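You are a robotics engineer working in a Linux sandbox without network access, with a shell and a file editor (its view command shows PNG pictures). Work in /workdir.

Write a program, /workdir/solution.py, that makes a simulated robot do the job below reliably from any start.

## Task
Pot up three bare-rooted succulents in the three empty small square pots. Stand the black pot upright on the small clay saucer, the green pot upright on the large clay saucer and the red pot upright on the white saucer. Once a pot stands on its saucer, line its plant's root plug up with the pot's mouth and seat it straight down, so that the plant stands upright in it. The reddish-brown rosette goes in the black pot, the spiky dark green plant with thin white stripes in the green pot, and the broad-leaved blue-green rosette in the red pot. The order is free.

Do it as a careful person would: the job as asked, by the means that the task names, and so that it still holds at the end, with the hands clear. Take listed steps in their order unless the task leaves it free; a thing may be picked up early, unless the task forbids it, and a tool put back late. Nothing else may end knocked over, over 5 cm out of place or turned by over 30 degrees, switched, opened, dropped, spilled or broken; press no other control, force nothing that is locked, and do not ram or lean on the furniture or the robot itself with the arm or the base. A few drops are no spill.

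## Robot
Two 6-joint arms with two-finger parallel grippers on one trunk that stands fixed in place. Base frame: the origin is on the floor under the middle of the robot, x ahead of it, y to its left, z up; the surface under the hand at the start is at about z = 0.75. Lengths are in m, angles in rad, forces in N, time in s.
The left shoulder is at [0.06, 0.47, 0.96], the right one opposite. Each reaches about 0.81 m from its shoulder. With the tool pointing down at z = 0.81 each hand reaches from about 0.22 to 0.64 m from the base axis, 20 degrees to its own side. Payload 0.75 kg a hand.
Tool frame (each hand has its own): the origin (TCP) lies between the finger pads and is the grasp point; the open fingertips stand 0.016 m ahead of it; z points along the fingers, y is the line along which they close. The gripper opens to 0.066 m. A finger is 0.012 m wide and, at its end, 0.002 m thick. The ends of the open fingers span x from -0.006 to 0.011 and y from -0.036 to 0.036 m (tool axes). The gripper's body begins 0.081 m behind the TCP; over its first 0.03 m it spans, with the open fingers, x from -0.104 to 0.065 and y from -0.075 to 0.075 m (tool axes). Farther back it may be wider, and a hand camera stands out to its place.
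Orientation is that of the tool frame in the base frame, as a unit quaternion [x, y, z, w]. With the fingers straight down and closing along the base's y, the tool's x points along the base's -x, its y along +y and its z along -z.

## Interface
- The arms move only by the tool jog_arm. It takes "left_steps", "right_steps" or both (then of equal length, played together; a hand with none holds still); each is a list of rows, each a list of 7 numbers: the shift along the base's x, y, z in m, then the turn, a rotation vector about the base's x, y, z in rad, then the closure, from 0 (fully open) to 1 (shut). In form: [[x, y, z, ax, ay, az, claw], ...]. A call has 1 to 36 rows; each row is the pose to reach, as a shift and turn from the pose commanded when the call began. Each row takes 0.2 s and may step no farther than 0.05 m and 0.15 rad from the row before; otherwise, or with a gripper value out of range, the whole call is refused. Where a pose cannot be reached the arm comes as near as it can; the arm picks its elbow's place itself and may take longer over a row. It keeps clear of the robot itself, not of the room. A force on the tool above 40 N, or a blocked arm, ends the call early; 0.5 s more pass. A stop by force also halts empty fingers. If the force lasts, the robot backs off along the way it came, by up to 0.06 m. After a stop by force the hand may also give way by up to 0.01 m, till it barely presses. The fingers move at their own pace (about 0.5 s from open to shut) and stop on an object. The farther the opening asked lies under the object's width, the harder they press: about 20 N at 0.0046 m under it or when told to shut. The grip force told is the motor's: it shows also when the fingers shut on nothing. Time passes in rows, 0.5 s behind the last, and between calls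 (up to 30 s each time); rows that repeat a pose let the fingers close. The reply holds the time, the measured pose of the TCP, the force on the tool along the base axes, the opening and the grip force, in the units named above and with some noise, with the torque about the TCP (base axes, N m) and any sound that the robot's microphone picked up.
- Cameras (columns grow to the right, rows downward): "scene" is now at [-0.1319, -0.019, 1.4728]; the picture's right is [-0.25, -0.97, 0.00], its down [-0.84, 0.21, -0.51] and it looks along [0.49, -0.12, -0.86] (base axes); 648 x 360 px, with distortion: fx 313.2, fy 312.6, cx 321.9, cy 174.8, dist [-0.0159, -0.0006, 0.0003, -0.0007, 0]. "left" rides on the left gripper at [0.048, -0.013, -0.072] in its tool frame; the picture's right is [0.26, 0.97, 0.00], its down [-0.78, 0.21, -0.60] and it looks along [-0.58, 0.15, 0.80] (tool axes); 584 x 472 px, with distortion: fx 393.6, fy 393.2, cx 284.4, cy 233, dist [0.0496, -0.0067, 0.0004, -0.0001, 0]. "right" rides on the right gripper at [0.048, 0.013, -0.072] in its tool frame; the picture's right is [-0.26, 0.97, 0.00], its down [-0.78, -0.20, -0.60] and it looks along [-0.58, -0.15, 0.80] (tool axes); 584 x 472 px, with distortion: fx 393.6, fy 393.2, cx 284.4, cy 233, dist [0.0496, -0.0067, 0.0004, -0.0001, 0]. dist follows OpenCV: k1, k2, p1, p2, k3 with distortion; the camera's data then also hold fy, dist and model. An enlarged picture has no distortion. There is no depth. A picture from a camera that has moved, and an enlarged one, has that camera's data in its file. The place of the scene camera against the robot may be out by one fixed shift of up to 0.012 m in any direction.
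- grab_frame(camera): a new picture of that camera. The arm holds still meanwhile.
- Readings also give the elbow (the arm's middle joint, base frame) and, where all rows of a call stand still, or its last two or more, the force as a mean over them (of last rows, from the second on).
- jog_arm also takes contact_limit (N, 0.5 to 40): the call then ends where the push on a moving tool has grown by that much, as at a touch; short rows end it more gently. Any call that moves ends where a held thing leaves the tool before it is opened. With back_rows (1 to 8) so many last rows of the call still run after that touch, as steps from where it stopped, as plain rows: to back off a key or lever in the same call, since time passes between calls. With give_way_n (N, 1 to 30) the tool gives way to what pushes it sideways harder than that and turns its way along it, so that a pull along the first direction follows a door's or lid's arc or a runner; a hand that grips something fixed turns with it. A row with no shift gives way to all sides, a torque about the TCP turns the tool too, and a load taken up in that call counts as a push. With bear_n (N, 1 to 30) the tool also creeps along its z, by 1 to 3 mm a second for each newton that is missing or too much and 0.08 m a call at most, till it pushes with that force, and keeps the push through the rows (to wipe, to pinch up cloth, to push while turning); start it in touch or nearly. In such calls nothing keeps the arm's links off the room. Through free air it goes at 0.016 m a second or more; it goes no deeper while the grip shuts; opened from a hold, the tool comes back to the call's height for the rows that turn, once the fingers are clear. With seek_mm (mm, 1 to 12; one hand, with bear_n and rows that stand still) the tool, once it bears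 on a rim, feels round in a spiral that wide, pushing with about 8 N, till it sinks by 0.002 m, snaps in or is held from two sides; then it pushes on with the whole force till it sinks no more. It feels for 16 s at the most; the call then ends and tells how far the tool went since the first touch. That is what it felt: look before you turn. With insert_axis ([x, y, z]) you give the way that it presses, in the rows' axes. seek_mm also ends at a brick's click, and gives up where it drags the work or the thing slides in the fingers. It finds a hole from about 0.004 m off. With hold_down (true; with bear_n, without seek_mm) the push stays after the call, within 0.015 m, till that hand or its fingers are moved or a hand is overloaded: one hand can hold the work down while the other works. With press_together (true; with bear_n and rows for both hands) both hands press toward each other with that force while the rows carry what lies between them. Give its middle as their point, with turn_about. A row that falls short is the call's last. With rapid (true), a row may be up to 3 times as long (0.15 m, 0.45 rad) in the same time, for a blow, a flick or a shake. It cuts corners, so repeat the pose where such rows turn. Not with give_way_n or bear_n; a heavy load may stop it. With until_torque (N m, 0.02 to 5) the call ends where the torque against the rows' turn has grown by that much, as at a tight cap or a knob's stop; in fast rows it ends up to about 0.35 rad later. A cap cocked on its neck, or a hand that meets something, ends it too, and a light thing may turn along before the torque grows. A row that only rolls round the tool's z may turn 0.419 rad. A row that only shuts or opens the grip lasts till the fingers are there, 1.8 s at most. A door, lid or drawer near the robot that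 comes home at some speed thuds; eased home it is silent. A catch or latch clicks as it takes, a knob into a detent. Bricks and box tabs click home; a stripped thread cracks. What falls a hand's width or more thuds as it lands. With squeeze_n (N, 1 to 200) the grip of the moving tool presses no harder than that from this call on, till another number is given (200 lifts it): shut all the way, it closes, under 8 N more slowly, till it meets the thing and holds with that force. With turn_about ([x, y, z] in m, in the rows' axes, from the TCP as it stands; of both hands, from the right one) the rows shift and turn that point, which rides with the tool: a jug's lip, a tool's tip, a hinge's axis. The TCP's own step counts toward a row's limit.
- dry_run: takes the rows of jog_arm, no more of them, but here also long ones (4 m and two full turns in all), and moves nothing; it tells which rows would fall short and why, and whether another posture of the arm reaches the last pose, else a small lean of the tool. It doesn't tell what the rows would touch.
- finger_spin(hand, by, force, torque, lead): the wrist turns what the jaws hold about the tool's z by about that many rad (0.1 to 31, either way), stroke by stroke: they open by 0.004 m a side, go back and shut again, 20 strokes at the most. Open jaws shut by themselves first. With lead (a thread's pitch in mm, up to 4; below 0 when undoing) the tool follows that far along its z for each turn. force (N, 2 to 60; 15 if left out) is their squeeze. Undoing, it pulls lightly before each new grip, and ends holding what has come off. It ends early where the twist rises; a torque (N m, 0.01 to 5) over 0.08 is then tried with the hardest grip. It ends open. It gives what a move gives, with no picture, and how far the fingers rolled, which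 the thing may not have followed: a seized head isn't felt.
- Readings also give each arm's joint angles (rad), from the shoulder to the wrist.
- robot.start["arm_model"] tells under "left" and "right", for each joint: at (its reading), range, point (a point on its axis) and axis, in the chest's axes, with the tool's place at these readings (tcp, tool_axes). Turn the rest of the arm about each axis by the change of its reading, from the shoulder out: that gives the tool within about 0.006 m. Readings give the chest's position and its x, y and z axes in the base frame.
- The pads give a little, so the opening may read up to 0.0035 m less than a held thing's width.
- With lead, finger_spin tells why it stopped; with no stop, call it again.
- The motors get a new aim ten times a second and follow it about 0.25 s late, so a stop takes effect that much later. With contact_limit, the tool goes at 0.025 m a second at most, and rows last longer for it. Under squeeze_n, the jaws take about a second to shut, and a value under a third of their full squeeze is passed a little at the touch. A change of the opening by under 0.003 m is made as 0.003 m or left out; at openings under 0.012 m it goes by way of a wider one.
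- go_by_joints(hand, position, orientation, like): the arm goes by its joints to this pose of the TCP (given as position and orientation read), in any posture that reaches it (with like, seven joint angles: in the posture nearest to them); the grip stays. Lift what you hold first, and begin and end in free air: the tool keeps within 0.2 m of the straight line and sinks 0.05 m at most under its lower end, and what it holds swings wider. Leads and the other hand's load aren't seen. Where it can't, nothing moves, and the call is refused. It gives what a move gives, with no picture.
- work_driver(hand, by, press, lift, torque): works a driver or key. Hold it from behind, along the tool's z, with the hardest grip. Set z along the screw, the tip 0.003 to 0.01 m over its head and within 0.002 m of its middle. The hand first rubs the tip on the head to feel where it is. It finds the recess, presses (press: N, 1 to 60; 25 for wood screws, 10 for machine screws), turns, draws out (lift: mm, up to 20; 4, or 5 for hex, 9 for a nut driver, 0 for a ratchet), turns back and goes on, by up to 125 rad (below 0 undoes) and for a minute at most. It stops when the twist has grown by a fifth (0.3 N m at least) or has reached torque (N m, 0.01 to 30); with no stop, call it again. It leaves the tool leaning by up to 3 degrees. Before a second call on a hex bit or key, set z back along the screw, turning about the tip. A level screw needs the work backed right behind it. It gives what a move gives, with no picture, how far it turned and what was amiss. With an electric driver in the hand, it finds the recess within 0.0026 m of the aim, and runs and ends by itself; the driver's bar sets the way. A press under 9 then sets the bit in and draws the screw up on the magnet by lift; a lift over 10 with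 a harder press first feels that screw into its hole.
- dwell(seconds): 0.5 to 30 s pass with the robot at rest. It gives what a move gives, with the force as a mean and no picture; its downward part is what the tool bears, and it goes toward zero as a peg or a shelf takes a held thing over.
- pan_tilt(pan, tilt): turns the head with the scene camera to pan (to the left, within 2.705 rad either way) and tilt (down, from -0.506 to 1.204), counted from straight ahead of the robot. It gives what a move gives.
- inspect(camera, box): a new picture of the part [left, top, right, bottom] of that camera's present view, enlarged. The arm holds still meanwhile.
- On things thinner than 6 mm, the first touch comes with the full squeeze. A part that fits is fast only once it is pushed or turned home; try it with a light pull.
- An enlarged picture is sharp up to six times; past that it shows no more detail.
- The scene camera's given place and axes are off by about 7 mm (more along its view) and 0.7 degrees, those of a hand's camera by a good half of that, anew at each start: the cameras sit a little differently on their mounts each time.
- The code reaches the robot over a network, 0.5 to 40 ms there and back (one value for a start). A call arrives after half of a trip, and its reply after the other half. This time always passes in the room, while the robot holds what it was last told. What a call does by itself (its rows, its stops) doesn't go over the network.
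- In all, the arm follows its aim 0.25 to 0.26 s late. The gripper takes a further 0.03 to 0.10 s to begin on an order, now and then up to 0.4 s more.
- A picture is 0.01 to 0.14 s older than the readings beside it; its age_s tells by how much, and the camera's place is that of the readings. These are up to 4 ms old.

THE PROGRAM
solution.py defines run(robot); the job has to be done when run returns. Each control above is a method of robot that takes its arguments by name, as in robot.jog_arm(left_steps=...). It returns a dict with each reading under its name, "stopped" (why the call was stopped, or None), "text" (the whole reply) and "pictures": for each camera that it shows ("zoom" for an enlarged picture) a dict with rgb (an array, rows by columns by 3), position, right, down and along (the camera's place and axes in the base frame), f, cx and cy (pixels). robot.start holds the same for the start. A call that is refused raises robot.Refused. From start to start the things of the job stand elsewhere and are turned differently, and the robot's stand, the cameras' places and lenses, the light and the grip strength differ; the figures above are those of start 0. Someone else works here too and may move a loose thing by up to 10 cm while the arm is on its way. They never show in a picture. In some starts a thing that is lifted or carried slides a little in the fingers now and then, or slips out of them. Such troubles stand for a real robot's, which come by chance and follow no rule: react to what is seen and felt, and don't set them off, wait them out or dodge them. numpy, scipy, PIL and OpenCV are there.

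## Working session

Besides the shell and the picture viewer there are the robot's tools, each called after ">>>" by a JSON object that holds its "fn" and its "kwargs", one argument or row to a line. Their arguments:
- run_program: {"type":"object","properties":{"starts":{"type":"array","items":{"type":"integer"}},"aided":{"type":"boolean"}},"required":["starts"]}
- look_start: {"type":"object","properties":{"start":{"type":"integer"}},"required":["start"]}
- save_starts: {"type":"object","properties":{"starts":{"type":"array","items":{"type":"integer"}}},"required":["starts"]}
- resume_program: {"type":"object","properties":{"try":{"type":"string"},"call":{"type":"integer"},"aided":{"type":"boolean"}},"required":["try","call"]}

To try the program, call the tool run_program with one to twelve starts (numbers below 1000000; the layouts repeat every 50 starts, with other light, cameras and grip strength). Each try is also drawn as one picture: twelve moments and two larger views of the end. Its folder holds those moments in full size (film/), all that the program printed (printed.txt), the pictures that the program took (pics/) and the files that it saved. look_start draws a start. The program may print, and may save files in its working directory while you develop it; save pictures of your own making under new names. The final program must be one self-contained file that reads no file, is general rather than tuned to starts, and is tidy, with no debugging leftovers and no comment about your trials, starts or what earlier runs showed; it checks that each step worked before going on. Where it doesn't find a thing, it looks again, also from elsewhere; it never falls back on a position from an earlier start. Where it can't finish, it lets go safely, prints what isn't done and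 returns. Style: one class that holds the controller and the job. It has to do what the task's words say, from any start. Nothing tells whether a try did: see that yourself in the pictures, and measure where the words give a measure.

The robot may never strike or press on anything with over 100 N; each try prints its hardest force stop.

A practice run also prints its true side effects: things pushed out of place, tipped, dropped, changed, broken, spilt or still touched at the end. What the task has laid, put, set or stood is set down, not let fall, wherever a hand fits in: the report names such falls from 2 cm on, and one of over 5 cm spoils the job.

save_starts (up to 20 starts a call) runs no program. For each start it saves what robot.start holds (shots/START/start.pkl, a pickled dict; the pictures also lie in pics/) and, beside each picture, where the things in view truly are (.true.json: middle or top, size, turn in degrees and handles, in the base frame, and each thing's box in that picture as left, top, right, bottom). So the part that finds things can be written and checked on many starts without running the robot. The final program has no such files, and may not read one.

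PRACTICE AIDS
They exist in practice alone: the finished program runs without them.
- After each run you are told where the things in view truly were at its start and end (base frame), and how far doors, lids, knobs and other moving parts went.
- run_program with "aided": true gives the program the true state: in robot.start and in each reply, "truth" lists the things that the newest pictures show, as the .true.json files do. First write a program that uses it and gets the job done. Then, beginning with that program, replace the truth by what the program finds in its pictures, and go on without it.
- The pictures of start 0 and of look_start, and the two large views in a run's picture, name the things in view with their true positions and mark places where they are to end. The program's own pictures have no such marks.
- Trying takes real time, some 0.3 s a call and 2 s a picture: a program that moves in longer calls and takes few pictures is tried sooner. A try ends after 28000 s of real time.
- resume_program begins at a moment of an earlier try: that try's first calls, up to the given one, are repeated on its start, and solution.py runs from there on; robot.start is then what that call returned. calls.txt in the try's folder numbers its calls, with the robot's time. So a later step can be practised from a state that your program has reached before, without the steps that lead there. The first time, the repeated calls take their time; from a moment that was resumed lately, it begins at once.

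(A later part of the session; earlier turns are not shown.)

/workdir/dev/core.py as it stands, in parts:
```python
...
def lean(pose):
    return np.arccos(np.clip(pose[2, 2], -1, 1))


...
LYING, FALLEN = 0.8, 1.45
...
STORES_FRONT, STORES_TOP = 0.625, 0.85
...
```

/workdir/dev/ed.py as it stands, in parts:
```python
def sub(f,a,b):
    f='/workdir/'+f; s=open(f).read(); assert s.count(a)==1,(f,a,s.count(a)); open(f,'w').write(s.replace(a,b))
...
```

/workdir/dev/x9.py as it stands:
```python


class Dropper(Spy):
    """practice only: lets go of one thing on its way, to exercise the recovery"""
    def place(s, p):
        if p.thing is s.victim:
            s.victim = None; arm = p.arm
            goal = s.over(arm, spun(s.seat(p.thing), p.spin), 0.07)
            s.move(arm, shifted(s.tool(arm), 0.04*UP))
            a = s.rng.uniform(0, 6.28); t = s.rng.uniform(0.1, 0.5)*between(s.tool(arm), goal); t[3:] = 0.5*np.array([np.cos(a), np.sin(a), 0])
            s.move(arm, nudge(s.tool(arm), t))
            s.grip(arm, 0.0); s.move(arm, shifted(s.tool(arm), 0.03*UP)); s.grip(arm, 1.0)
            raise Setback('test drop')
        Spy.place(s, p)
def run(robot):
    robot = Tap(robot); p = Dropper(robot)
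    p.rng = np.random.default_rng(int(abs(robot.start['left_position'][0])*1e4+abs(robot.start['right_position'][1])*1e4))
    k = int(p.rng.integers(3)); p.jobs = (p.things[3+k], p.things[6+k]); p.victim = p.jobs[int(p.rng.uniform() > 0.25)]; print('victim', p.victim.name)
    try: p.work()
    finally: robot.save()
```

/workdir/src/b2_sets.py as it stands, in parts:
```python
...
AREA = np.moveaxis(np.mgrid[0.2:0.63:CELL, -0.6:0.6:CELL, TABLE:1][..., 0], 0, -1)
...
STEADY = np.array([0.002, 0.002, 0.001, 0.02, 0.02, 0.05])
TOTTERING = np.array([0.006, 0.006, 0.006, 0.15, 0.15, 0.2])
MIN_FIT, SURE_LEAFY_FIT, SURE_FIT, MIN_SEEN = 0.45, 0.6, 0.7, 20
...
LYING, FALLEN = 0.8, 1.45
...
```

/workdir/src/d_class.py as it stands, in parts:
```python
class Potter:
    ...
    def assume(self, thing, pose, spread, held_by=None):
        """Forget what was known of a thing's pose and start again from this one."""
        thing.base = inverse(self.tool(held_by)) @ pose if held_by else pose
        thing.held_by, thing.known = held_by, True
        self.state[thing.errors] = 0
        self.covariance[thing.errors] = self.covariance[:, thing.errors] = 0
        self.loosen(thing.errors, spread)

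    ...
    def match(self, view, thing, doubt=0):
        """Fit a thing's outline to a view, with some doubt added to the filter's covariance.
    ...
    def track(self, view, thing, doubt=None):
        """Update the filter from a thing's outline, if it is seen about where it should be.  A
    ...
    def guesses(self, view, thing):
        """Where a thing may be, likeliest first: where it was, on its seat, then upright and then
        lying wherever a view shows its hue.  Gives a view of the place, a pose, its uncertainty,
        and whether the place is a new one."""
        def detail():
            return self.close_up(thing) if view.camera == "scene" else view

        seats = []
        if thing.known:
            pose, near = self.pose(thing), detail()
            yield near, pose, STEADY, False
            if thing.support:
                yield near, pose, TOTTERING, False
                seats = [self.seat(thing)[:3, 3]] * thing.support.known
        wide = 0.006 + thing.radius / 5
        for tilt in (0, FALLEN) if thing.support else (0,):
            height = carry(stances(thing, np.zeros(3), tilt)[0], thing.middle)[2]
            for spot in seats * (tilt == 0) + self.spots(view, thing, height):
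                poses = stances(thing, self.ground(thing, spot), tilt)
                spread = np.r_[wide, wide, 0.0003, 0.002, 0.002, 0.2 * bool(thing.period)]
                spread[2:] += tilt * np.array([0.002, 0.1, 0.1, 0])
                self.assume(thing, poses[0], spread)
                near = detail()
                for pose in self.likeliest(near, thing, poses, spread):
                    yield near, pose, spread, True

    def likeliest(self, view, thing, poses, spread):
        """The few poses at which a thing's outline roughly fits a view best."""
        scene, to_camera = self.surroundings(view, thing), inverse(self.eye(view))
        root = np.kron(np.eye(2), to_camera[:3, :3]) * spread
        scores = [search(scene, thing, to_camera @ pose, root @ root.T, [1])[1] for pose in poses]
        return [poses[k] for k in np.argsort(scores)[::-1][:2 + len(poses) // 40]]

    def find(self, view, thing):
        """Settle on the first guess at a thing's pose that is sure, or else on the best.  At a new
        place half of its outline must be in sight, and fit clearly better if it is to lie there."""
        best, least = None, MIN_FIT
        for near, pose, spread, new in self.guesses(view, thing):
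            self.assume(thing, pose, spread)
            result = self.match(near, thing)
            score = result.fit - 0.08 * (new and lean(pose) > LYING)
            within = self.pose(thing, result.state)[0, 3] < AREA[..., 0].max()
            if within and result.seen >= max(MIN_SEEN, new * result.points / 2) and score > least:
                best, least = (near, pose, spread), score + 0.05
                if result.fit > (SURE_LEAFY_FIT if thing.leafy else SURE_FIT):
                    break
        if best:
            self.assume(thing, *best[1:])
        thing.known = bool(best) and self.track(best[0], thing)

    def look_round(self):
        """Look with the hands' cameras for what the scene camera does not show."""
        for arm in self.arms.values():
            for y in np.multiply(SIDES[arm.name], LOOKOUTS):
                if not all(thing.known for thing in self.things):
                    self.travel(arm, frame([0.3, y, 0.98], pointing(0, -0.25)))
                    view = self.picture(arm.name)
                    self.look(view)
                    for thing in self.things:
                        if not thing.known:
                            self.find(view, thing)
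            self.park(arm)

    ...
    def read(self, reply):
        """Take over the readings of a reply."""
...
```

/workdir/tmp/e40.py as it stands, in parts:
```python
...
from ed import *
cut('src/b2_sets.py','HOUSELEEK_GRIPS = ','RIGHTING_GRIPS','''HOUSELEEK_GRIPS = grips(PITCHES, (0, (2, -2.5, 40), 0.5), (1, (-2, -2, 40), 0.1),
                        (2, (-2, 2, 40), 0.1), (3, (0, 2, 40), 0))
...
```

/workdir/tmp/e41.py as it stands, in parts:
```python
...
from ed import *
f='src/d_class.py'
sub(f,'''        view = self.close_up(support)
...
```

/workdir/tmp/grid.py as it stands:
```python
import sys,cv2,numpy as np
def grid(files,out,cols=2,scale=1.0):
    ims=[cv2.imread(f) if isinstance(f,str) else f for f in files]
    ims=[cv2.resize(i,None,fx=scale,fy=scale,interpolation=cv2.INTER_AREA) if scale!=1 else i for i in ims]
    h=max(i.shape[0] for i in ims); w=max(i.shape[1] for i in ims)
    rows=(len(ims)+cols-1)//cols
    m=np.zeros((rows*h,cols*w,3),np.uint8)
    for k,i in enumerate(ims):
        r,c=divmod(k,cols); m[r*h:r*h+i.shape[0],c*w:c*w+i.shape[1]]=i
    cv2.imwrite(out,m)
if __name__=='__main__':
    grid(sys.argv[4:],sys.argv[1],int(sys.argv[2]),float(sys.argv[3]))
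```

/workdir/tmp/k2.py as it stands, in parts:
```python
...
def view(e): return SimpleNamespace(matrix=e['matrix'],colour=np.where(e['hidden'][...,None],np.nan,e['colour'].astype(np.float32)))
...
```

```bash
cd /workdir; for r in 039_start159 039_start160 039_start161 042_start166 042_start170 042_start169; do echo == $r; python3 dev/lg.py $r 0 45 v | grep " s[0-9]*: bP" | grep "bP [0-9]* 0.[5-9]" | cut -c1-170 | head -5; done; python3 dev/lg.py 042_start169 70 110 v | grep HOU | cut -c1-220 | head -5; python3 tmp/grid.py tmp/g.png 2 1.0 runs/039_start160/v011.jpg runs/039_start161/v010.jpg runs/039_start159/v037.jpg runs/042_start166/v019.jpg
```

```text
== 039_start159
12 s: bP 192 0.78 [-12.8 8.9 0|-1]; bP 192 0.78 [-12.8 8.9 0|-1]
30 s: bP 192 0.62 [-4.8 2.9 -0.1|-1]; bP 192 0.66 [-4.7 2.8 -0.1|-1]
37 s: bP 192 0.74 [-20.5 -3.6 23.8|2|t107/0]; bP 188 0.69 [58.0 37.9 20.9|7|t76/0]
43 s: bP 185 0.50 [237.3 -261.1 20.1|-21|t84/0]; bP 185 0.50 [238.4 -261.0 19.5|-21|t84/0]
43 s30: bP 192 0.62 [-4.8 2.9 -0.1|-1]
== 039_start160
11 s: bP 188 0.58 [13.9 2.9 0|0]; bP 188 0.58 [13.7 3.0 0|1]
17 s: bP 145 0.53 [0 0.9 0.0|1]; bP 188 0.25 [-15.3 6.2 0.0|-29]
18 s: bP 192 0.52 [71.1 18.3 22.1|4|t75/0]; bP 192 0.50 [69.8 21.7 22.1|5|t74/0]
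24 s11: bP 188 0.58 [13.9 2.9 0|0]
== 039_start161
10 s: bP 188 0.61 [8.3 1.4 0.0|-1]; bP 188 0.62 [8.4 1.4 0.0|-1]
17 s: bP 188 0.36 [78.5 6.0 20.6|39|t94/0]; bP 192 0.54 [62.7 27.7 19.7|-10|t77/0]
23 s10: bP 188 0.61 [8.3 1.4 0.0|-1]
== 042_start166
12 s: bP 188 0.64 [7.3 -9.7 -0.1|1]; bP 188 0.65 [7.2 -9.6 -0.1|1]
13 s: bP 41 0.50 [243.5 458.9 0.0|15]; bP 44 0.47 [242.8 459.0 0.0|15]
19 s: bP 188 0.67 [68.7 5.2 20.6|8|t71/0]; bP 188 0.55 [73.2 8.1 21.6|8|t85/0]
25 s12: bP 188 0.64 [7.3 -9.7 -0.1|1]
== 042_start170
10 s: bP 188 0.67 [-10 8.3 0|0]; bP 188 0.66 [-10.2 8.3 0|1]
12 s: bP 188 0.64 [-2.6 9.2 -0.1|0]; bP 188 0.66 [-2.8 9.3 -0.1|1]
17 s: bP 188 0.62 [-37.4 7.7 20.9|8|t74/0]; bP 188 0.65 [-36.1 6.0 19.6|8|t74/0]
18 s: bP 188 0.59 [-28.4 9.9 18.9|8|t75/0]; bP 188 0.59 [59.7 25.3 20.3|10|t71/0]
23 s10: bP 188 0.67 [-10 8.3 0|0]
== 042_start169
10 s: bP 188 0.62 [11.8 -0.5 -0.1|-0]; bP 188 0.61 [12.0 -0.7 -0.1|-0]
17 s: bP 188 0.50 [-27.4 -1.9 22.2|10|t86/0]; bP 188 0.49 [-27.9 0.6 22.1|10|t86/0]
20 s: bP 188 0.50 [-255.4 -760 19.9|3|t65/0]; bP 188 0.29 [-227.3 -813.8 21.5|3|t78/0]
23 s10: bP 188 0.62 [11.8 -0.5 -0.1|-0]
74 s72: gP 188 0.81 [7.9 1.1 0.0|-0]; bP 188 0.87 [11.2 1.2 -0.1|-0]; ECH 191 0.88 [3.8 2.0 0|-0]; HAW 301 0.69 [7.4 1.3 0|-0]; HOU 194 0.93 [12.9 1.8 0|81]
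74 FOUND wS[5.5 0.3 0.1|0] lS[8.1 -0.1 0|0] sS[11.1 0.3 0.0|0] rP[6.5 0.1 -0.9|-0|t1/0] gP[7.9 1.1 0.0|-0] bP[11.2 1.1 0|-0] ECH[3.8 2.0 0|-0] HAW[7.5 1.3 0|-0] HOU[12.9 1.8 0|81]
```

View /workdir/tmp/g.png

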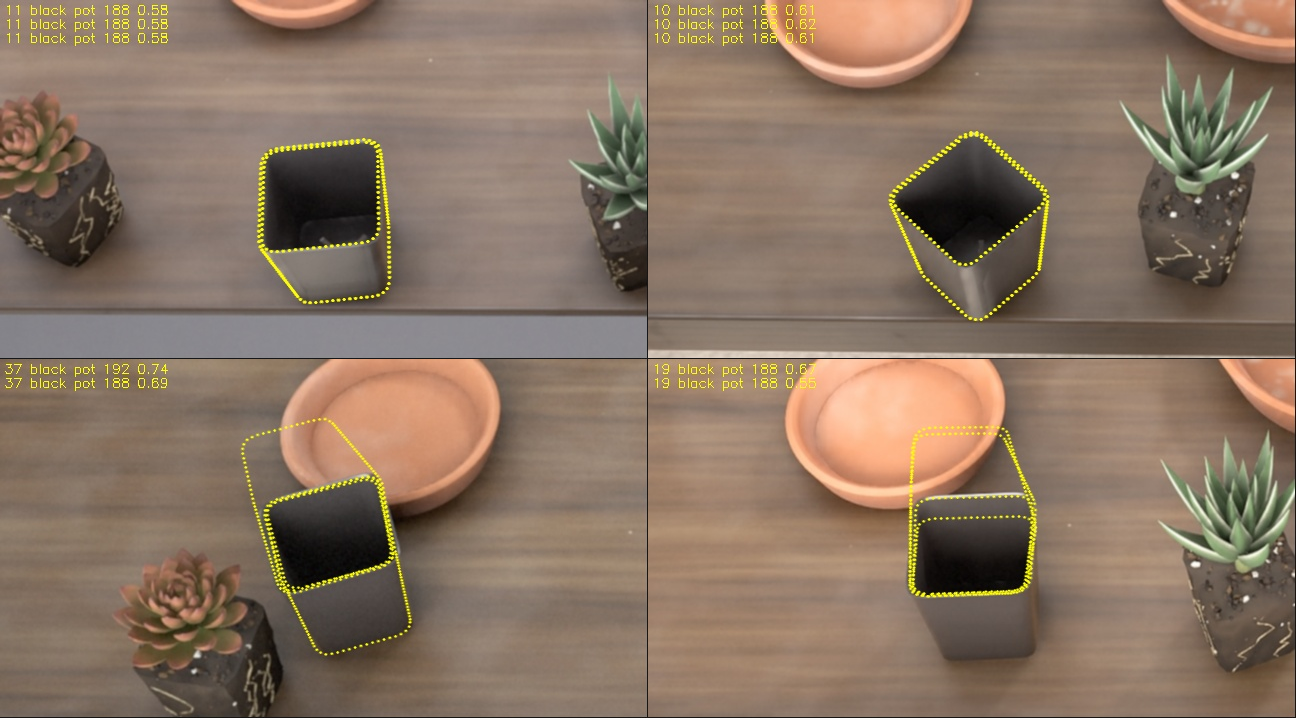

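```bash
cd /workdir; python3 dev/lg.py 042_start169 0 400 v | grep -o "^[0-9]* [a-z0-9]*:\|HOU?* [0-9]* [0-9.]* \[[^]]*\]" | grep -B1 HOU | tr '\n' ' ' | sed 's/-- /\n/g' | cut -c1-200 | head -30; python3 - <<'EOF'
import glob,re
for f in sorted(glob.glob('/workdir/runs/0[34]*/log.txt')):
    for l in open(f):
        if 'FOUND' in l:
            bad=[(m[1],m[2]) for m in re.finditer(r'(reddish rosette|spiky plant|blue-green rosette)\[[^|]*\|(-?\d+)',l) if abs(int(m[2]))>8]
            if bad: print(f[-22:-8],bad)
            break
EOF
```

```text
26 s: HOU 179 0.51 [15.1 -0.1 0|81] HOU 180 0.51 [15.1 -0.1 0|81] 27 s: HOU 176 0.16 [-157.0 -806.0 0|177] HOU 179 0.16 [-155.8 -797.9 0|-80] 28 s: HOU 176 0.19 [-38.3 -926.4 0|2] HOU 178 0.17 [-43.2 
74 s72: HOU 194 0.93 [12.9 1.8 0|81] 
111 s109: HOU 193 0.90 [6.5 0.9 0|81] 114 l: HOU 178 0.51 [6.9 0.3 0.1|83] HOU? 172 0.62 [6.3 -0.6 0.1|89|t2/0] 118 l: HOU 146 0.54 [7.4 0.8 0.1|87|t2/0] HOU? 142 0.63 [7.3 0 -0.4|85|t4/0] 120 l: HOU 
147 s: HOU 111 0.50 [6.6 1.0 -0.1|83|t1/0] HOU 104 0.62 [2.9 0.4 -3.5|82|t7/0] HOU 104 0.62 [2.9 0.4 -3.5|82|t7/0] 
181 s179: HOU 107 0.86 [2.8 0.7 -3.2|82|t7/0] 
196 r: HOU 1 0.00 [2.9 0.8 -3.3|82|t7/0] 
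216 s214: HOU 108 0.82 [3.0 0.7 -3.1|82|t7/0] 
228 s224: HOU 108 0.85 [3.0 0.7 -3.0|82|t7/0] 230 l: HOU 104 0.41 [3.2 1.1 -3.4|82|t7/0] 235 l: HOU 67 0.48 [3.7 0.9 -3.4|82|t7/0] 240 l: HOU 57 0.37 [3.0 0.6 -2.7|82|t7/0] 245 l: HOU 10 0.00 [3.0 0.5
271 s269: HOU 103 0.83 [2.6 -0.3 -2.6|82|t7/0] 
s/042_start169 [('reddish rosette', '81')]
```

```bash
cd /workdir; export OMP_NUM_THREADS=1; python3 - <<'EOF'
import sys; sys.path.insert(0,'dev')
from ed import *
f='src/d_class.py'
sub(f,'''Gives a view of the place, a pose, its uncertainty,
        and whether the place is a new one."""''','''Gives a view of the place, some poses there, their
        uncertainty, and whether the place is a new one."""''')
sub(f,"yield near, pose, STEADY, False","yield near, [pose], STEADY, False")
sub(f,"yield near, pose, TOTTERING, False","yield near, [pose], TOTTERING, False")
sub(f,'''                for pose in self.likeliest(near, thing, poses, spread):
                    yield near, pose, spread, True
''','''                yield near, self.likeliest(near, thing, poses, spread), spread, True
''')
sub(f,"[:2 + len(poses) // 40]]","[:2 + 3 * thing.leafy]]")
s=open(f).read()
a=s.index('    def find(self, view, thing):'); b=s.index('    def look_round(self):')
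s=s[:a]+'''    def find(self, view, thing):
        """Settle on the first place where a thing surely is, or else on the best.  At a new place
        half of its outline must be in sight.  It has to fit clearly better to be taken as fallen
        over, and more so if no hand has been near it."""
        best, least, front = None, MIN_FIT, AREA[..., 0].max()
        handicap = 0.25 / (1 + sum(name == thing.name for name, *_ in self.tried))
        for near, poses, spread, new in self.guesses(view, thing):
            for pose in poses:
                self.assume(thing, pose, spread)
                result = self.match(near, thing)
                score = result.fit - handicap * (new and lean(pose) > LYING)
                if (score > least and self.pose(thing, result.state)[0, 3] < front
                        and result.seen >= max(MIN_SEEN, new * result.points / 2)):
                    best, least = (near, pose, spread), score
            if best and least > (SURE_FIT if new and not thing.leafy else FAIR_FIT):
                break
            least += 0.05 * bool(best and best[0] is near and best[2] is spread)
        if best:
            self.assume(thing, *best[1:])
        thing.known = bool(best) and self.track(best[0], thing)

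'''+s[b:]
open(f,'w').write(s)
sub('src/b2_sets.py','SURE_LEAFY_FIT','FAIR_FIT')
EOF
```

```text
(no output)
```

```bash
cd /workdir; export OMP_NUM_THREADS=1; python3 - <<'EOF'
import sys; sys.path.insert(0,'dev')
from ed import *
f='src/d_class.py'
s=open(f).read()
a=s.index('    def find(self, view, thing):'); b=s.index('    def look_round(self):')
s=s[:a]+'''    def rate(self, view, thing, pose, spread, new):
        """How well a guess fits a view.  At a new place half of the outline must be in sight, and
        it has to fit clearly better if the thing is to lie there."""
        self.assume(thing, pose, spread)
        result = self.match(view, thing)
        within = self.pose(thing, result.state)[0, 3] < STORES_FRONT
        shown = result.seen >= max(MIN_SEEN, new * result.points / 2)
        return within * shown * result.fit - 0.12 * (new and lean(pose) > LYING)

    def find(self, view, thing):
        """Settle on the first guess at a thing's pose that is sure, or else on the best."""
        best, least = None, MIN_FIT
        for near, poses, spread, new in self.guesses(view, thing):
            fits = [self.rate(near, thing, pose, spread, new) for pose in poses]
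            if max(fits) > least:
                best, least = (near, poses[np.argmax(fits)], spread), max(fits) + 0.05
                if max(fits) > (SURE_FIT if new and not thing.leafy else FAIR_FIT):
                    break
        if best:
            self.assume(thing, *best[1:])
        thing.known = bool(best) and self.track(best[0], thing)

'''+s[b:]
open(f,'w').write(s)
sub(f,"for tilt in (0, FALLEN) if thing.support else (0,):","for tilt in (0, FALLEN) if thing.support and self.tried else (0,):")
sub(f,'''        """Where a thing may be, likeliest first: where it was, on its seat, then upright and then
        lying wherever a view shows its hue.  Gives a view of the place, some poses there, their
        uncertainty, and whether the place is a new one."""''','''        """Where a thing may be, likeliest first: where it was, on its seat, then upright wherever
        a view shows its hue, and, once the work has begun, lying there.  Gives a view of the place,
        some poses there, their uncertainty, and whether the place is a new one."""''')
EOF
python3 dev/mk.py dev/x9.py; grep -n "FAIR_FIT\|SURE_FIT" src/*.py
```

```text
src/b2_sets.py:44:MIN_FIT, FAIR_FIT, SURE_FIT, MIN_SEEN = 0.45, 0.6, 0.7, 20
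src/d_class.py:372:                if max(fits) > (SURE_FIT if new and not thing.leafy else FAIR_FIT):
```

>>> {"fn": "run_program", "kwargs": {
  "starts": [178,179,200,201,202,203,204,205],
  "aided": true
}}

```text
start 178: the program ran to its end; ended at 148 s after 91 calls; force stops 0; side effects: none; picture: runs/044_start178/film.png
truly, at the start (base frame, m): red houseleek nursery pot middle [0.248, 0.19, 0.779], turned 6.0 degrees; pot saucer top [0.396, 0.291, 0.758], turned 28.0 degrees; zebra haworthia nursery pot middle [0.273, -0.063, 0.779], turned -39.0 degrees; clay saucer top [0.433, 0.033, 0.758], turned -69.0 degrees; blue echeveria nursery pot middle [0.27, -0.349, 0.779], turned 136.0 degrees; saucer top [0.452, -0.212, 0.754], turned -162.0 degrees; red houseleek middle [0.241, 0.411, 0.793], turned 7.0 degrees; zebra haworthia middle [0.263, 0.107, 0.803], turned 66.0 degrees; blue echeveria middle [0.264, -0.205, 0.797], turned -38.0 degrees; pot red top [0.27, -0.349, 0.753], turned 136.0 degrees; white saucer middle [0.452, -0.212, 0.761], turned -162.0 degrees; clay saucer middle [0.433, 0.033, 0.764], turned -69.0 degrees; plant saucer middle [0.396, 0.291, 0.76], turned 28.0 degrees; metal scoop middle [0.545, 0.3, 0.771], turned 82.0 degrees; green echeveria middle [0.655, -0.181, 0.801], turned -89.0 degrees; green echeveria nursery pot middle [0.659, -0.179, 0.779], turned -89.0 degrees
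truly, at the end (base frame, m): red houseleek nursery pot middle [0.248, 0.19, 0.779], turned 6.0 degrees; pot saucer top [0.396, 0.291, 0.758], turned 28.0 degrees; zebra haworthia nursery pot middle [0.273, -0.063, 0.779], turned -39.0 degrees; clay saucer top [0.433, 0.033, 0.758], turned -69.0 degrees; blue echeveria nursery pot middle [0.477, -0.184, 0.783], turned 73.0 degrees; saucer top [0.453, -0.212, 0.754], turned -163.0 degrees; red houseleek middle [0.241, 0.411, 0.793], turned 7.0 degrees; pot spare top [0.248, 0.19, 0.753], turned 6.0 degrees; zebra haworthia middle [0.263, 0.107, 0.803], turned 66.0 degrees; blue echeveria middle [0.446, -0.234, 0.783], turned -98.0 degrees; pot red top [0.477, -0.184, 0.757], turned 73.0 degrees; plant saucer middle [0.396, 0.291, 0.76], turned 28.0 degrees; watering jug middle [0.585, 0.585, 0.822], turned 110.0 degrees; metal scoop middle [0.545, 0.3, 0.771], turned 82.0 degrees; white saucer middle [0.453, -0.212, 0.761], turned -163.0 degrees; plant mister trigger middle [0.715, 0.361, 0.93], turned to -0.0 degrees (shut 0.0, open 20.0)
truly, parts that move: plant mister trigger turns from 0 (shut) to 20 (open) degrees: -0 at the start, -0 to -0 on the way, -0 at the end
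victim blue-green rosette
Setback: test drop
Not done: the red pot does not stand in the white saucer
Not done: the blue-green rosette does not stand in the red pot

start 179: the program ran to its end; ended at 441 s after 191 calls; force stops 0; side effects: none; picture: runs/044_start179/film.png
truly, at the start (base frame, m): red houseleek nursery pot middle [0.299, 0.093, 0.779], turned -88.0 degrees; pot saucer top [0.449, 0.16, 0.758], turned 121.0 degrees; zebra haworthia nursery pot middle [0.323, -0.081, 0.779], turned -101.0 degrees; clay saucer top [0.46, -0.05, 0.758], turned -90.0 degrees; blue echeveria nursery pot middle [0.323, -0.328, 0.779], turned 84.0 degrees; saucer top [0.501, -0.307, 0.754], turned -48.0 degrees; red houseleek middle [0.371, 0.284, 0.793], turned -8.0 degrees; pot spare top [0.299, 0.093, 0.753], turned -88.0 degrees; zebra haworthia middle [0.331, 0.009, 0.803], turned 78.0 degrees; pot spare top [0.323, -0.081, 0.753], turned -101.0 degrees; blue echeveria middle [0.315, -0.192, 0.797], turned -128.0 degrees; pot red top [0.323, -0.328, 0.753], turned 84.0 degrees; plant saucer middle [0.449, 0.16, 0.76], turned 121.0 degrees; clay saucer middle [0.46, -0.05, 0.764], turned -90.0 degrees; white saucer middle [0.501, -0.307, 0.761], turned -48.0 degrees; metal scoop middle [0.595, 0.25, 0.771], turned 82.0 degrees
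truly, at the end (base frame, m): red houseleek nursery pot middle [0.447, 0.162, 0.787], turned -127.0 degrees; pot saucer top [0.449, 0.16, 0.758], turned 121.0 degrees; zebra haworthia nursery pot middle [0.323, -0.081, 0.779], turned -101.0 degrees; clay saucer top [0.46, -0.05, 0.758], turned -90.0 degrees; blue echeveria nursery pot middle [0.323, -0.328, 0.779], turned 84.0 degrees; saucer top [0.501, -0.307, 0.754], turned -48.0 degrees; red houseleek middle [0.446, 0.164, 0.804], turned 143.0 degrees; pot spare top [0.447, 0.162, 0.761], turned -127.0 degrees; zebra haworthia middle [0.331, 0.009, 0.803], turned 78.0 degrees; pot spare top [0.323, -0.081, 0.753], turned -101.0 degrees; blue echeveria middle [0.315, -0.192, 0.797], turned -128.0 degrees; pot red top [0.323, -0.328, 0.753], turned 84.0 degrees; white saucer middle [0.501, -0.307, 0.761], turned -48.0 degrees; watering jug middle [0.635, 0.535, 0.822], turned 110.0 degrees; plant saucer middle [0.449, 0.16, 0.76], turned 121.0 degrees; metal scoop middle [0.595, 0.25, 0.771], turned 82.0 degrees
victim reddish rosette
Setback: the black pot is not where it should be
Setback: test drop
Setback: the reddish rosette is not where it should be

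start 200: the program ran to its end; ended at 139 s after 88 calls; force stops 0; side effects: none; picture: runs/044_start200/film.png
truly, at the start (base frame, m): red houseleek nursery pot middle [0.351, 0.126, 0.779], turned -12.0 degrees; pot saucer top [0.467, 0.118, 0.758], turned -85.0 degrees; zebra haworthia nursery pot middle [0.324, -0.072, 0.779], turned -172.0 degrees; clay saucer top [0.458, -0.107, 0.758], turned 88.0 degrees; blue echeveria nursery pot middle [0.322, -0.431, 0.779], turned -140.0 degrees; saucer top [0.482, -0.385, 0.754], turned 101.0 degrees; red houseleek middle [0.468, 0.272, 0.793], turned -145.0 degrees; pot spare top [0.351, 0.126, 0.753], turned -12.0 degrees; zebra haworthia middle [0.306, 0.045, 0.803], turned -12.0 degrees; pot spare top [0.324, -0.072, 0.753], turned -172.0 degrees; blue echeveria middle [0.309, -0.158, 0.797], turned -30.0 degrees; pot red top [0.322, -0.431, 0.753], turned -140.0 degrees; white saucer middle [0.482, -0.385, 0.761], turned 101.0 degrees; clay saucer middle [0.458, -0.107, 0.764], turned 88.0 degrees; plant saucer middle [0.467, 0.118, 0.76], turned -85.0 degrees; green echeveria middle [0.705, -0.231, 0.801], turned -89.0 degrees
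truly, at the end (base frame, m): red houseleek nursery pot middle [0.351, 0.126, 0.779], turned -12.0 degrees; pot saucer top [0.467, 0.118, 0.758], turned -85.0 degrees; zebra haworthia nursery pot middle [0.459, -0.105, 0.787], turned 131.0 degrees; clay saucer top [0.458, -0.107, 0.758], turned 88.0 degrees; blue echeveria nursery pot middle [0.322, -0.431, 0.779], turned -140.0 degrees; saucer top [0.482, -0.385, 0.754], turned 101.0 degrees; red houseleek middle [0.468, 0.272, 0.793], turned -145.0 degrees; pot spare top [0.351, 0.126, 0.753], turned -12.0 degrees; zebra haworthia middle [0.498, 0.007, 0.774], turned -26.0 degrees; pot spare top [0.459, -0.105, 0.761], turned 131.0 degrees; blue echeveria middle [0.309, -0.158, 0.797], turned -30.0 degrees; pot red top [0.322, -0.431, 0.753], turned -140.0 degrees; white saucer middle [0.482, -0.385, 0.761], turned 101.0 degrees; watering jug middle [0.635, 0.535, 0.822], turned 110.0 degrees; metal scoop middle [0.595, 0.25, 0.771], turned 82.0 degrees; clay saucer middle [0.458, -0.107, 0.764], turned 88.0 degrees
victim spiky plant
Setback: test drop
Not done: the spiky plant does not stand in the green pot

start 201: the program ran to its end; ended at 306 s after 169 calls; force stops 0; side effects: none; picture: runs/044_start201/film.png
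truly, at the start (base frame, m): red houseleek nursery pot middle [0.435, 0.073, 0.779], turned 113.0 degrees; pot saucer top [0.491, 0.184, 0.758], turned -14.0 degrees; zebra haworthia nursery pot middle [0.347, -0.112, 0.779], turned -100.0 degrees; clay saucer top [0.51, -0.05, 0.758], turned -90.0 degrees; blue echeveria nursery pot middle [0.417, -0.448, 0.779], turned -150.0 degrees; saucer top [0.521, -0.243, 0.754], turned 94.0 degrees; red houseleek middle [0.5, 0.337, 0.793], turned 133.0 degrees; pot spare top [0.435, 0.073, 0.753], turned 113.0 degrees; zebra haworthia middle [0.352, 0.04, 0.803], turned -104.0 degrees; pot spare top [0.347, -0.112, 0.753], turned -100.0 degrees; blue echeveria middle [0.354, -0.256, 0.797], turned 18.0 degrees; pot red top [0.417, -0.448, 0.753], turned -150.0 degrees; clay saucer middle [0.51, -0.05, 0.764], turned -90.0 degrees; plant saucer middle [0.491, 0.184, 0.76], turned -14.0 degrees; white saucer middle [0.521, -0.243, 0.761], turned 94.0 degrees; metal scoop middle [0.645, 0.25, 0.771], turned 82.0 degrees
truly, at the end (base frame, m): red houseleek nursery pot middle [0.463, 0.1, 0.779], turned 94.0 degrees; pot saucer top [0.491, 0.184, 0.758], turned -14.0 degrees; zebra haworthia nursery pot middle [0.507, -0.051, 0.787], turned -50.0 degrees; blue echeveria nursery pot middle [0.417, -0.448, 0.779], turned -150.0 degrees; saucer top [0.521, -0.243, 0.754], turned 94.0 degrees; red houseleek middle [0.5, 0.337, 0.793], turned 133.0 degrees; pot spare top [0.463, 0.1, 0.753], turned 94.0 degrees; zebra haworthia middle [0.505, -0.049, 0.814], turned 130.0 degrees; pot spare top [0.507, -0.051, 0.761], turned -50.0 degrees; blue echeveria middle [0.354, -0.256, 0.797], turned 18.0 degrees; pot red top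 [0.417, -0.448, 0.753], turned -150.0 degrees; white saucer middle [0.521, -0.243, 0.761], turned 94.0 degrees; plant saucer middle [0.491, 0.184, 0.76], turned -14.0 degrees; watering jug middle [0.685, 0.535, 0.822], turned 110.0 degrees
victim spiky plant
Setback: the spiky plant has been moved
Setback: test drop

start 202: the program ran to its end; ended at 172 s after 95 calls; force stops 1, the hardest at 40 N; side effects: echeveria blue on the floor; picture: runs/044_start202/film.png
truly, at the start (base frame, m): red houseleek nursery pot middle [0.307, 0.126, 0.779], turned 152.0 degrees; pot saucer top [0.449, 0.098, 0.758], turned 60.0 degrees; zebra haworthia nursery pot middle [0.3, -0.112, 0.779], turned 56.0 degrees; clay saucer top [0.485, -0.087, 0.758], turned 29.0 degrees; blue echeveria nursery pot middle [0.333, -0.41, 0.779], turned 18.0 degrees; saucer top [0.519, -0.352, 0.754], turned -160.0 degrees; red houseleek middle [0.293, 0.235, 0.793], turned -174.0 degrees; pot spare top [0.307, 0.126, 0.753], turned 152.0 degrees; zebra haworthia middle [0.308, -0.011, 0.803], turned -70.0 degrees; blue echeveria middle [0.305, -0.272, 0.797], turned -84.0 degrees; pot red top [0.333, -0.41, 0.753], turned 18.0 degrees; plant saucer middle [0.449, 0.098, 0.76], turned 60.0 degrees; clay saucer middle [0.485, -0.087, 0.764], turned 29.0 degrees; white saucer middle [0.519, -0.352, 0.761], turned -160.0 degrees; potting mix tub middle [0.675, 0.035, 0.785], turned -90.0 degrees; metal scoop middle [0.595, 0.25, 0.771], turned 82.0 degrees
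truly, at the end (base frame, m): red houseleek nursery pot middle [0.307, 0.126, 0.779], turned 152.0 degrees; pot saucer top [0.449, 0.098, 0.758], turned 60.0 degrees; zebra haworthia nursery pot middle [0.3, -0.112, 0.779], turned 56.0 degrees; clay saucer top [0.485, -0.087, 0.758], turned 29.0 degrees; blue echeveria nursery pot middle [0.511, -0.349, 0.783], turned 15.0 degrees; red houseleek middle [0.293, 0.235, 0.793], turned -174.0 degrees; pot spare top [0.307, 0.126, 0.753], turned 152.0 degrees; zebra haworthia middle [0.308, -0.011, 0.803], turned -70.0 degrees; pot spare top [0.3, -0.112, 0.753], turned 56.0 degrees; pot red top [0.511, -0.349, 0.757], turned 15.0 degrees; white saucer middle [0.519, -0.352, 0.761], turned -160.0 degrees; watering jug middle [0.635, 0.535, 0.822], turned 110.0 degrees; metal scoop middle [0.595, 0.25, 0.771], turned 82.0 degrees
victim blue-green rosette
   STOP 53 stopped in row 6 (right hand): the force on the tool passed its limit at 40 N (the reading
Setback: the right arm was stopped: stopped in row 6 (right hand): the force on the tool passed its limit at 40 N (the readings are from after the stop); the commanded pose is now the measured one
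Setback: the blue-green rosette is not where it should be
Not done: the blue-green rosette does not stand in the red pot

start 203: the program ran to its end; ended at 872 s after 376 calls; force stops 0; side effects: none; picture: runs/044_start203/film.png
truly, at the start (base frame, m): red houseleek nursery pot middle [0.344, 0.185, 0.779], turned 22.0 degrees; pot saucer top [0.445, 0.278, 0.758], turned 5.0 degrees; zebra haworthia nursery pot middle [0.394, -0.206, 0.779], turned 105.0 degrees; clay saucer top [0.474, -0.06, 0.758], turned 175.0 degrees; blue echeveria nursery pot middle [0.322, -0.401, 0.779], turned -15.0 degrees; saucer top [0.481, -0.386, 0.754], turned 96.0 degrees; red houseleek middle [0.312, 0.316, 0.793], turned 85.0 degrees; pot spare top [0.344, 0.185, 0.753], turned 22.0 degrees; zebra haworthia middle [0.305, 0.013, 0.803], turned -176.0 degrees; pot spare top [0.394, -0.206, 0.753], turned 105.0 degrees; blue echeveria middle [0.304, -0.179, 0.797], turned -67.0 degrees; pot red top [0.322, -0.401, 0.753], turned -15.0 degrees; clay saucer middle [0.474, -0.06, 0.764], turned 175.0 degrees; plant saucer middle [0.445, 0.278, 0.76], turned 5.0 degrees; metal scoop middle [0.595, 0.25, 0.771], turned 82.0 degrees; white saucer middle [0.481, -0.386, 0.761], turned 96.0 degrees
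truly, at the end (base frame, m): red houseleek nursery pot middle [0.412, 0.274, 0.787], turned 146.0 degrees; pot saucer top [0.422, 0.264, 0.758], turned 8.0 degrees; zebra haworthia nursery pot middle [0.394, -0.206, 0.779], turned 105.0 degrees; clay saucer top [0.474, -0.06, 0.758], turned 175.0 degrees; blue echeveria nursery pot middle [0.322, -0.401, 0.779], turned -15.0 degrees; saucer top [0.481, -0.386, 0.754], turned 96.0 degrees; red houseleek middle [0.414, 0.274, 0.804], turned 56.0 degrees; pot spare top [0.412, 0.274, 0.761], turned 146.0 degrees; zebra haworthia middle [0.305, 0.013, 0.803], turned -176.0 degrees; pot spare top [0.394, -0.206, 0.753], turned 105.0 degrees; blue echeveria middle [0.304, -0.179, 0.797], turned -67.0 degrees; pot red top [0.322, -0.401, 0.753], turned -15.0 degrees; white saucer middle [0.481, -0.386, 0.761], turned 96.0 degrees; plant saucer middle [0.422, 0.264, 0.76], turned 8.0 degrees; watering jug middle [0.635, 0.535, 0.822], turned 110.0 degrees; metal scoop middle [0.595, 0.25, 0.771], turned 82.0 degrees
truly, parts that move: plant mister trigger turns from 0 (shut) to 20 (open) degrees: -0 at the start, -0 to -0 on the way, -0 at the end
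victim reddish rosette
Setback: test drop
Setback: the small clay saucer is not where it was
Setback: the reddish rosette is not where it should be
Setback: the black pot is not where it was
Setback: the black pot is not where it should be

start 204: the program ran to its end; ended at 235 s after 105 calls; force stops 0; side effects: haworthia is still touched; picture: runs/044_start204/film.png
truly, at the start (base frame, m): red houseleek nursery pot middle [0.283, 0.076, 0.779], turned 20.0 degrees; pot saucer top [0.412, 0.138, 0.758], turned -85.0 degrees; zebra haworthia nursery pot middle [0.272, -0.105, 0.779], turned -81.0 degrees; clay saucer top [0.433, -0.07, 0.758], turned 115.0 degrees; blue echeveria nursery pot middle [0.353, -0.452, 0.779], turned -70.0 degrees; saucer top [0.395, -0.288, 0.754], turned -91.0 degrees; red houseleek middle [0.288, 0.31, 0.793], turned 73.0 degrees; pot spare top [0.283, 0.076, 0.753], turned 20.0 degrees; zebra haworthia middle [0.268, -0.019, 0.803], turned -94.0 degrees; blue echeveria middle [0.251, -0.207, 0.797], turned 175.0 degrees; pot red top [0.353, -0.452, 0.753], turned -70.0 degrees; plant saucer middle [0.412, 0.138, 0.76], turned -85.0 degrees; clay saucer middle [0.433, -0.07, 0.764], turned 115.0 degrees; white saucer middle [0.395, -0.288, 0.761], turned -91.0 degrees; metal scoop middle [0.545, 0.2, 0.771], turned 82.0 degrees; potting mix tub middle [0.625, -0.015, 0.785], turned -90.0 degrees
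truly, at the end (base frame, m): red houseleek nursery pot middle [0.283, 0.076, 0.779], turned 20.0 degrees; pot saucer top [0.412, 0.138, 0.758], turned -85.0 degrees; zebra haworthia nursery pot middle [0.435, -0.069, 0.787], turned -133.0 degrees; clay saucer top [0.433, -0.07, 0.758], turned 115.0 degrees; blue echeveria nursery pot middle [0.353, -0.452, 0.779], turned -70.0 degrees; saucer top [0.395, -0.288, 0.754], turned -91.0 degrees; red houseleek middle [0.288, 0.31, 0.793], turned 73.0 degrees; pot spare top [0.283, 0.076, 0.753], turned 20.0 degrees; zebra haworthia middle [0.229, -0.091, 0.767], turned 13.0 degrees; pot spare top [0.435, -0.069, 0.761], turned -133.0 degrees; blue echeveria middle [0.251, -0.207, 0.797], turned 175.0 degrees; pot red top [0.353, -0.452, 0.753], turned -70.0 degrees; white saucer middle [0.395, -0.288, 0.761], turned -91.0 degrees; watering jug middle [0.585, 0.485, 0.822], turned 110.0 degrees; plant saucer middle [0.412, 0.138, 0.76], turned -85.0 degrees; metal scoop middle [0.545, 0.2, 0.771], turned 82.0 degrees
truly, parts that move: plant mister trigger turns from 0 (shut) to 20 (open) degrees: -0 at the start, -0 to -0 on the way, -0 at the end
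victim spiky plant
Setback: test drop
Not done: the spiky plant does not stand in the green pot

start 205: the program ran to its end; ended at 268 s after 148 calls; force stops 0; side effects: none; picture: runs/044_start205/film.png
truly, at the start (base frame, m): red houseleek nursery pot middle [0.248, 0.324, 0.779], turned 62.0 degrees; pot saucer top [0.401, 0.34, 0.758], turned 113.0 degrees; zebra haworthia nursery pot middle [0.273, -0.031, 0.779], turned 88.0 degrees; clay saucer top [0.45, 0.05, 0.758], turned -12.0 degrees; blue echeveria nursery pot middle [0.342, -0.373, 0.779], turned -7.0 degrees; saucer top [0.444, -0.19, 0.754], turned -14.0 degrees; red houseleek middle [0.265, 0.421, 0.793], turned 163.0 degrees; pot spare top [0.248, 0.324, 0.753], turned 62.0 degrees; zebra haworthia middle [0.294, 0.106, 0.803], turned -62.0 degrees; pot spare top [0.273, -0.031, 0.753], turned 88.0 degrees; blue echeveria middle [0.272, -0.14, 0.797], turned 6.0 degrees; pot red top [0.342, -0.373, 0.753], turned -7.0 degrees; white saucer middle [0.444, -0.19, 0.761], turned -14.0 degrees; clay saucer middle [0.45, 0.05, 0.764], turned -12.0 degrees; plant saucer middle [0.401, 0.34, 0.76], turned 113.0 degrees; green echeveria middle [0.655, -0.181, 0.801], turned -89.0 degrees
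truly, at the end (base frame, m): red houseleek nursery pot middle [0.248, 0.324, 0.779], turned 62.0 degrees; pot saucer top [0.401, 0.34, 0.758], turned 113.0 degrees; zebra haworthia nursery pot middle [0.273, -0.031, 0.779], turned 88.0 degrees; clay saucer top [0.45, 0.05, 0.758], turned -12.0 degrees; blue echeveria nursery pot middle [0.441, -0.189, 0.783], turned 36.0 degrees; saucer top [0.444, -0.19, 0.754], turned -14.0 degrees; red houseleek middle [0.265, 0.421, 0.793], turned 163.0 degrees; pot spare top [0.248, 0.324, 0.753], turned 62.0 degrees; zebra haworthia middle [0.294, 0.106, 0.803], turned -62.0 degrees; pot spare top [0.273, -0.031, 0.753], turned 88.0 degrees; blue echeveria middle [0.44, -0.194, 0.804], turned -54.0 degrees; pot red top [0.442, -0.189, 0.757], turned 36.0 degrees; plant saucer middle [0.401, 0.34, 0.76], turned 113.0 degrees; watering jug middle [0.585, 0.585, 0.822], turned 110.0 degrees; metal scoop middle [0.545, 0.3, 0.771], turned 82.0 degrees; white saucer middle [0.444, -0.19, 0.761], turned -14.0 degrees
victim red pot
Setback: test drop
```

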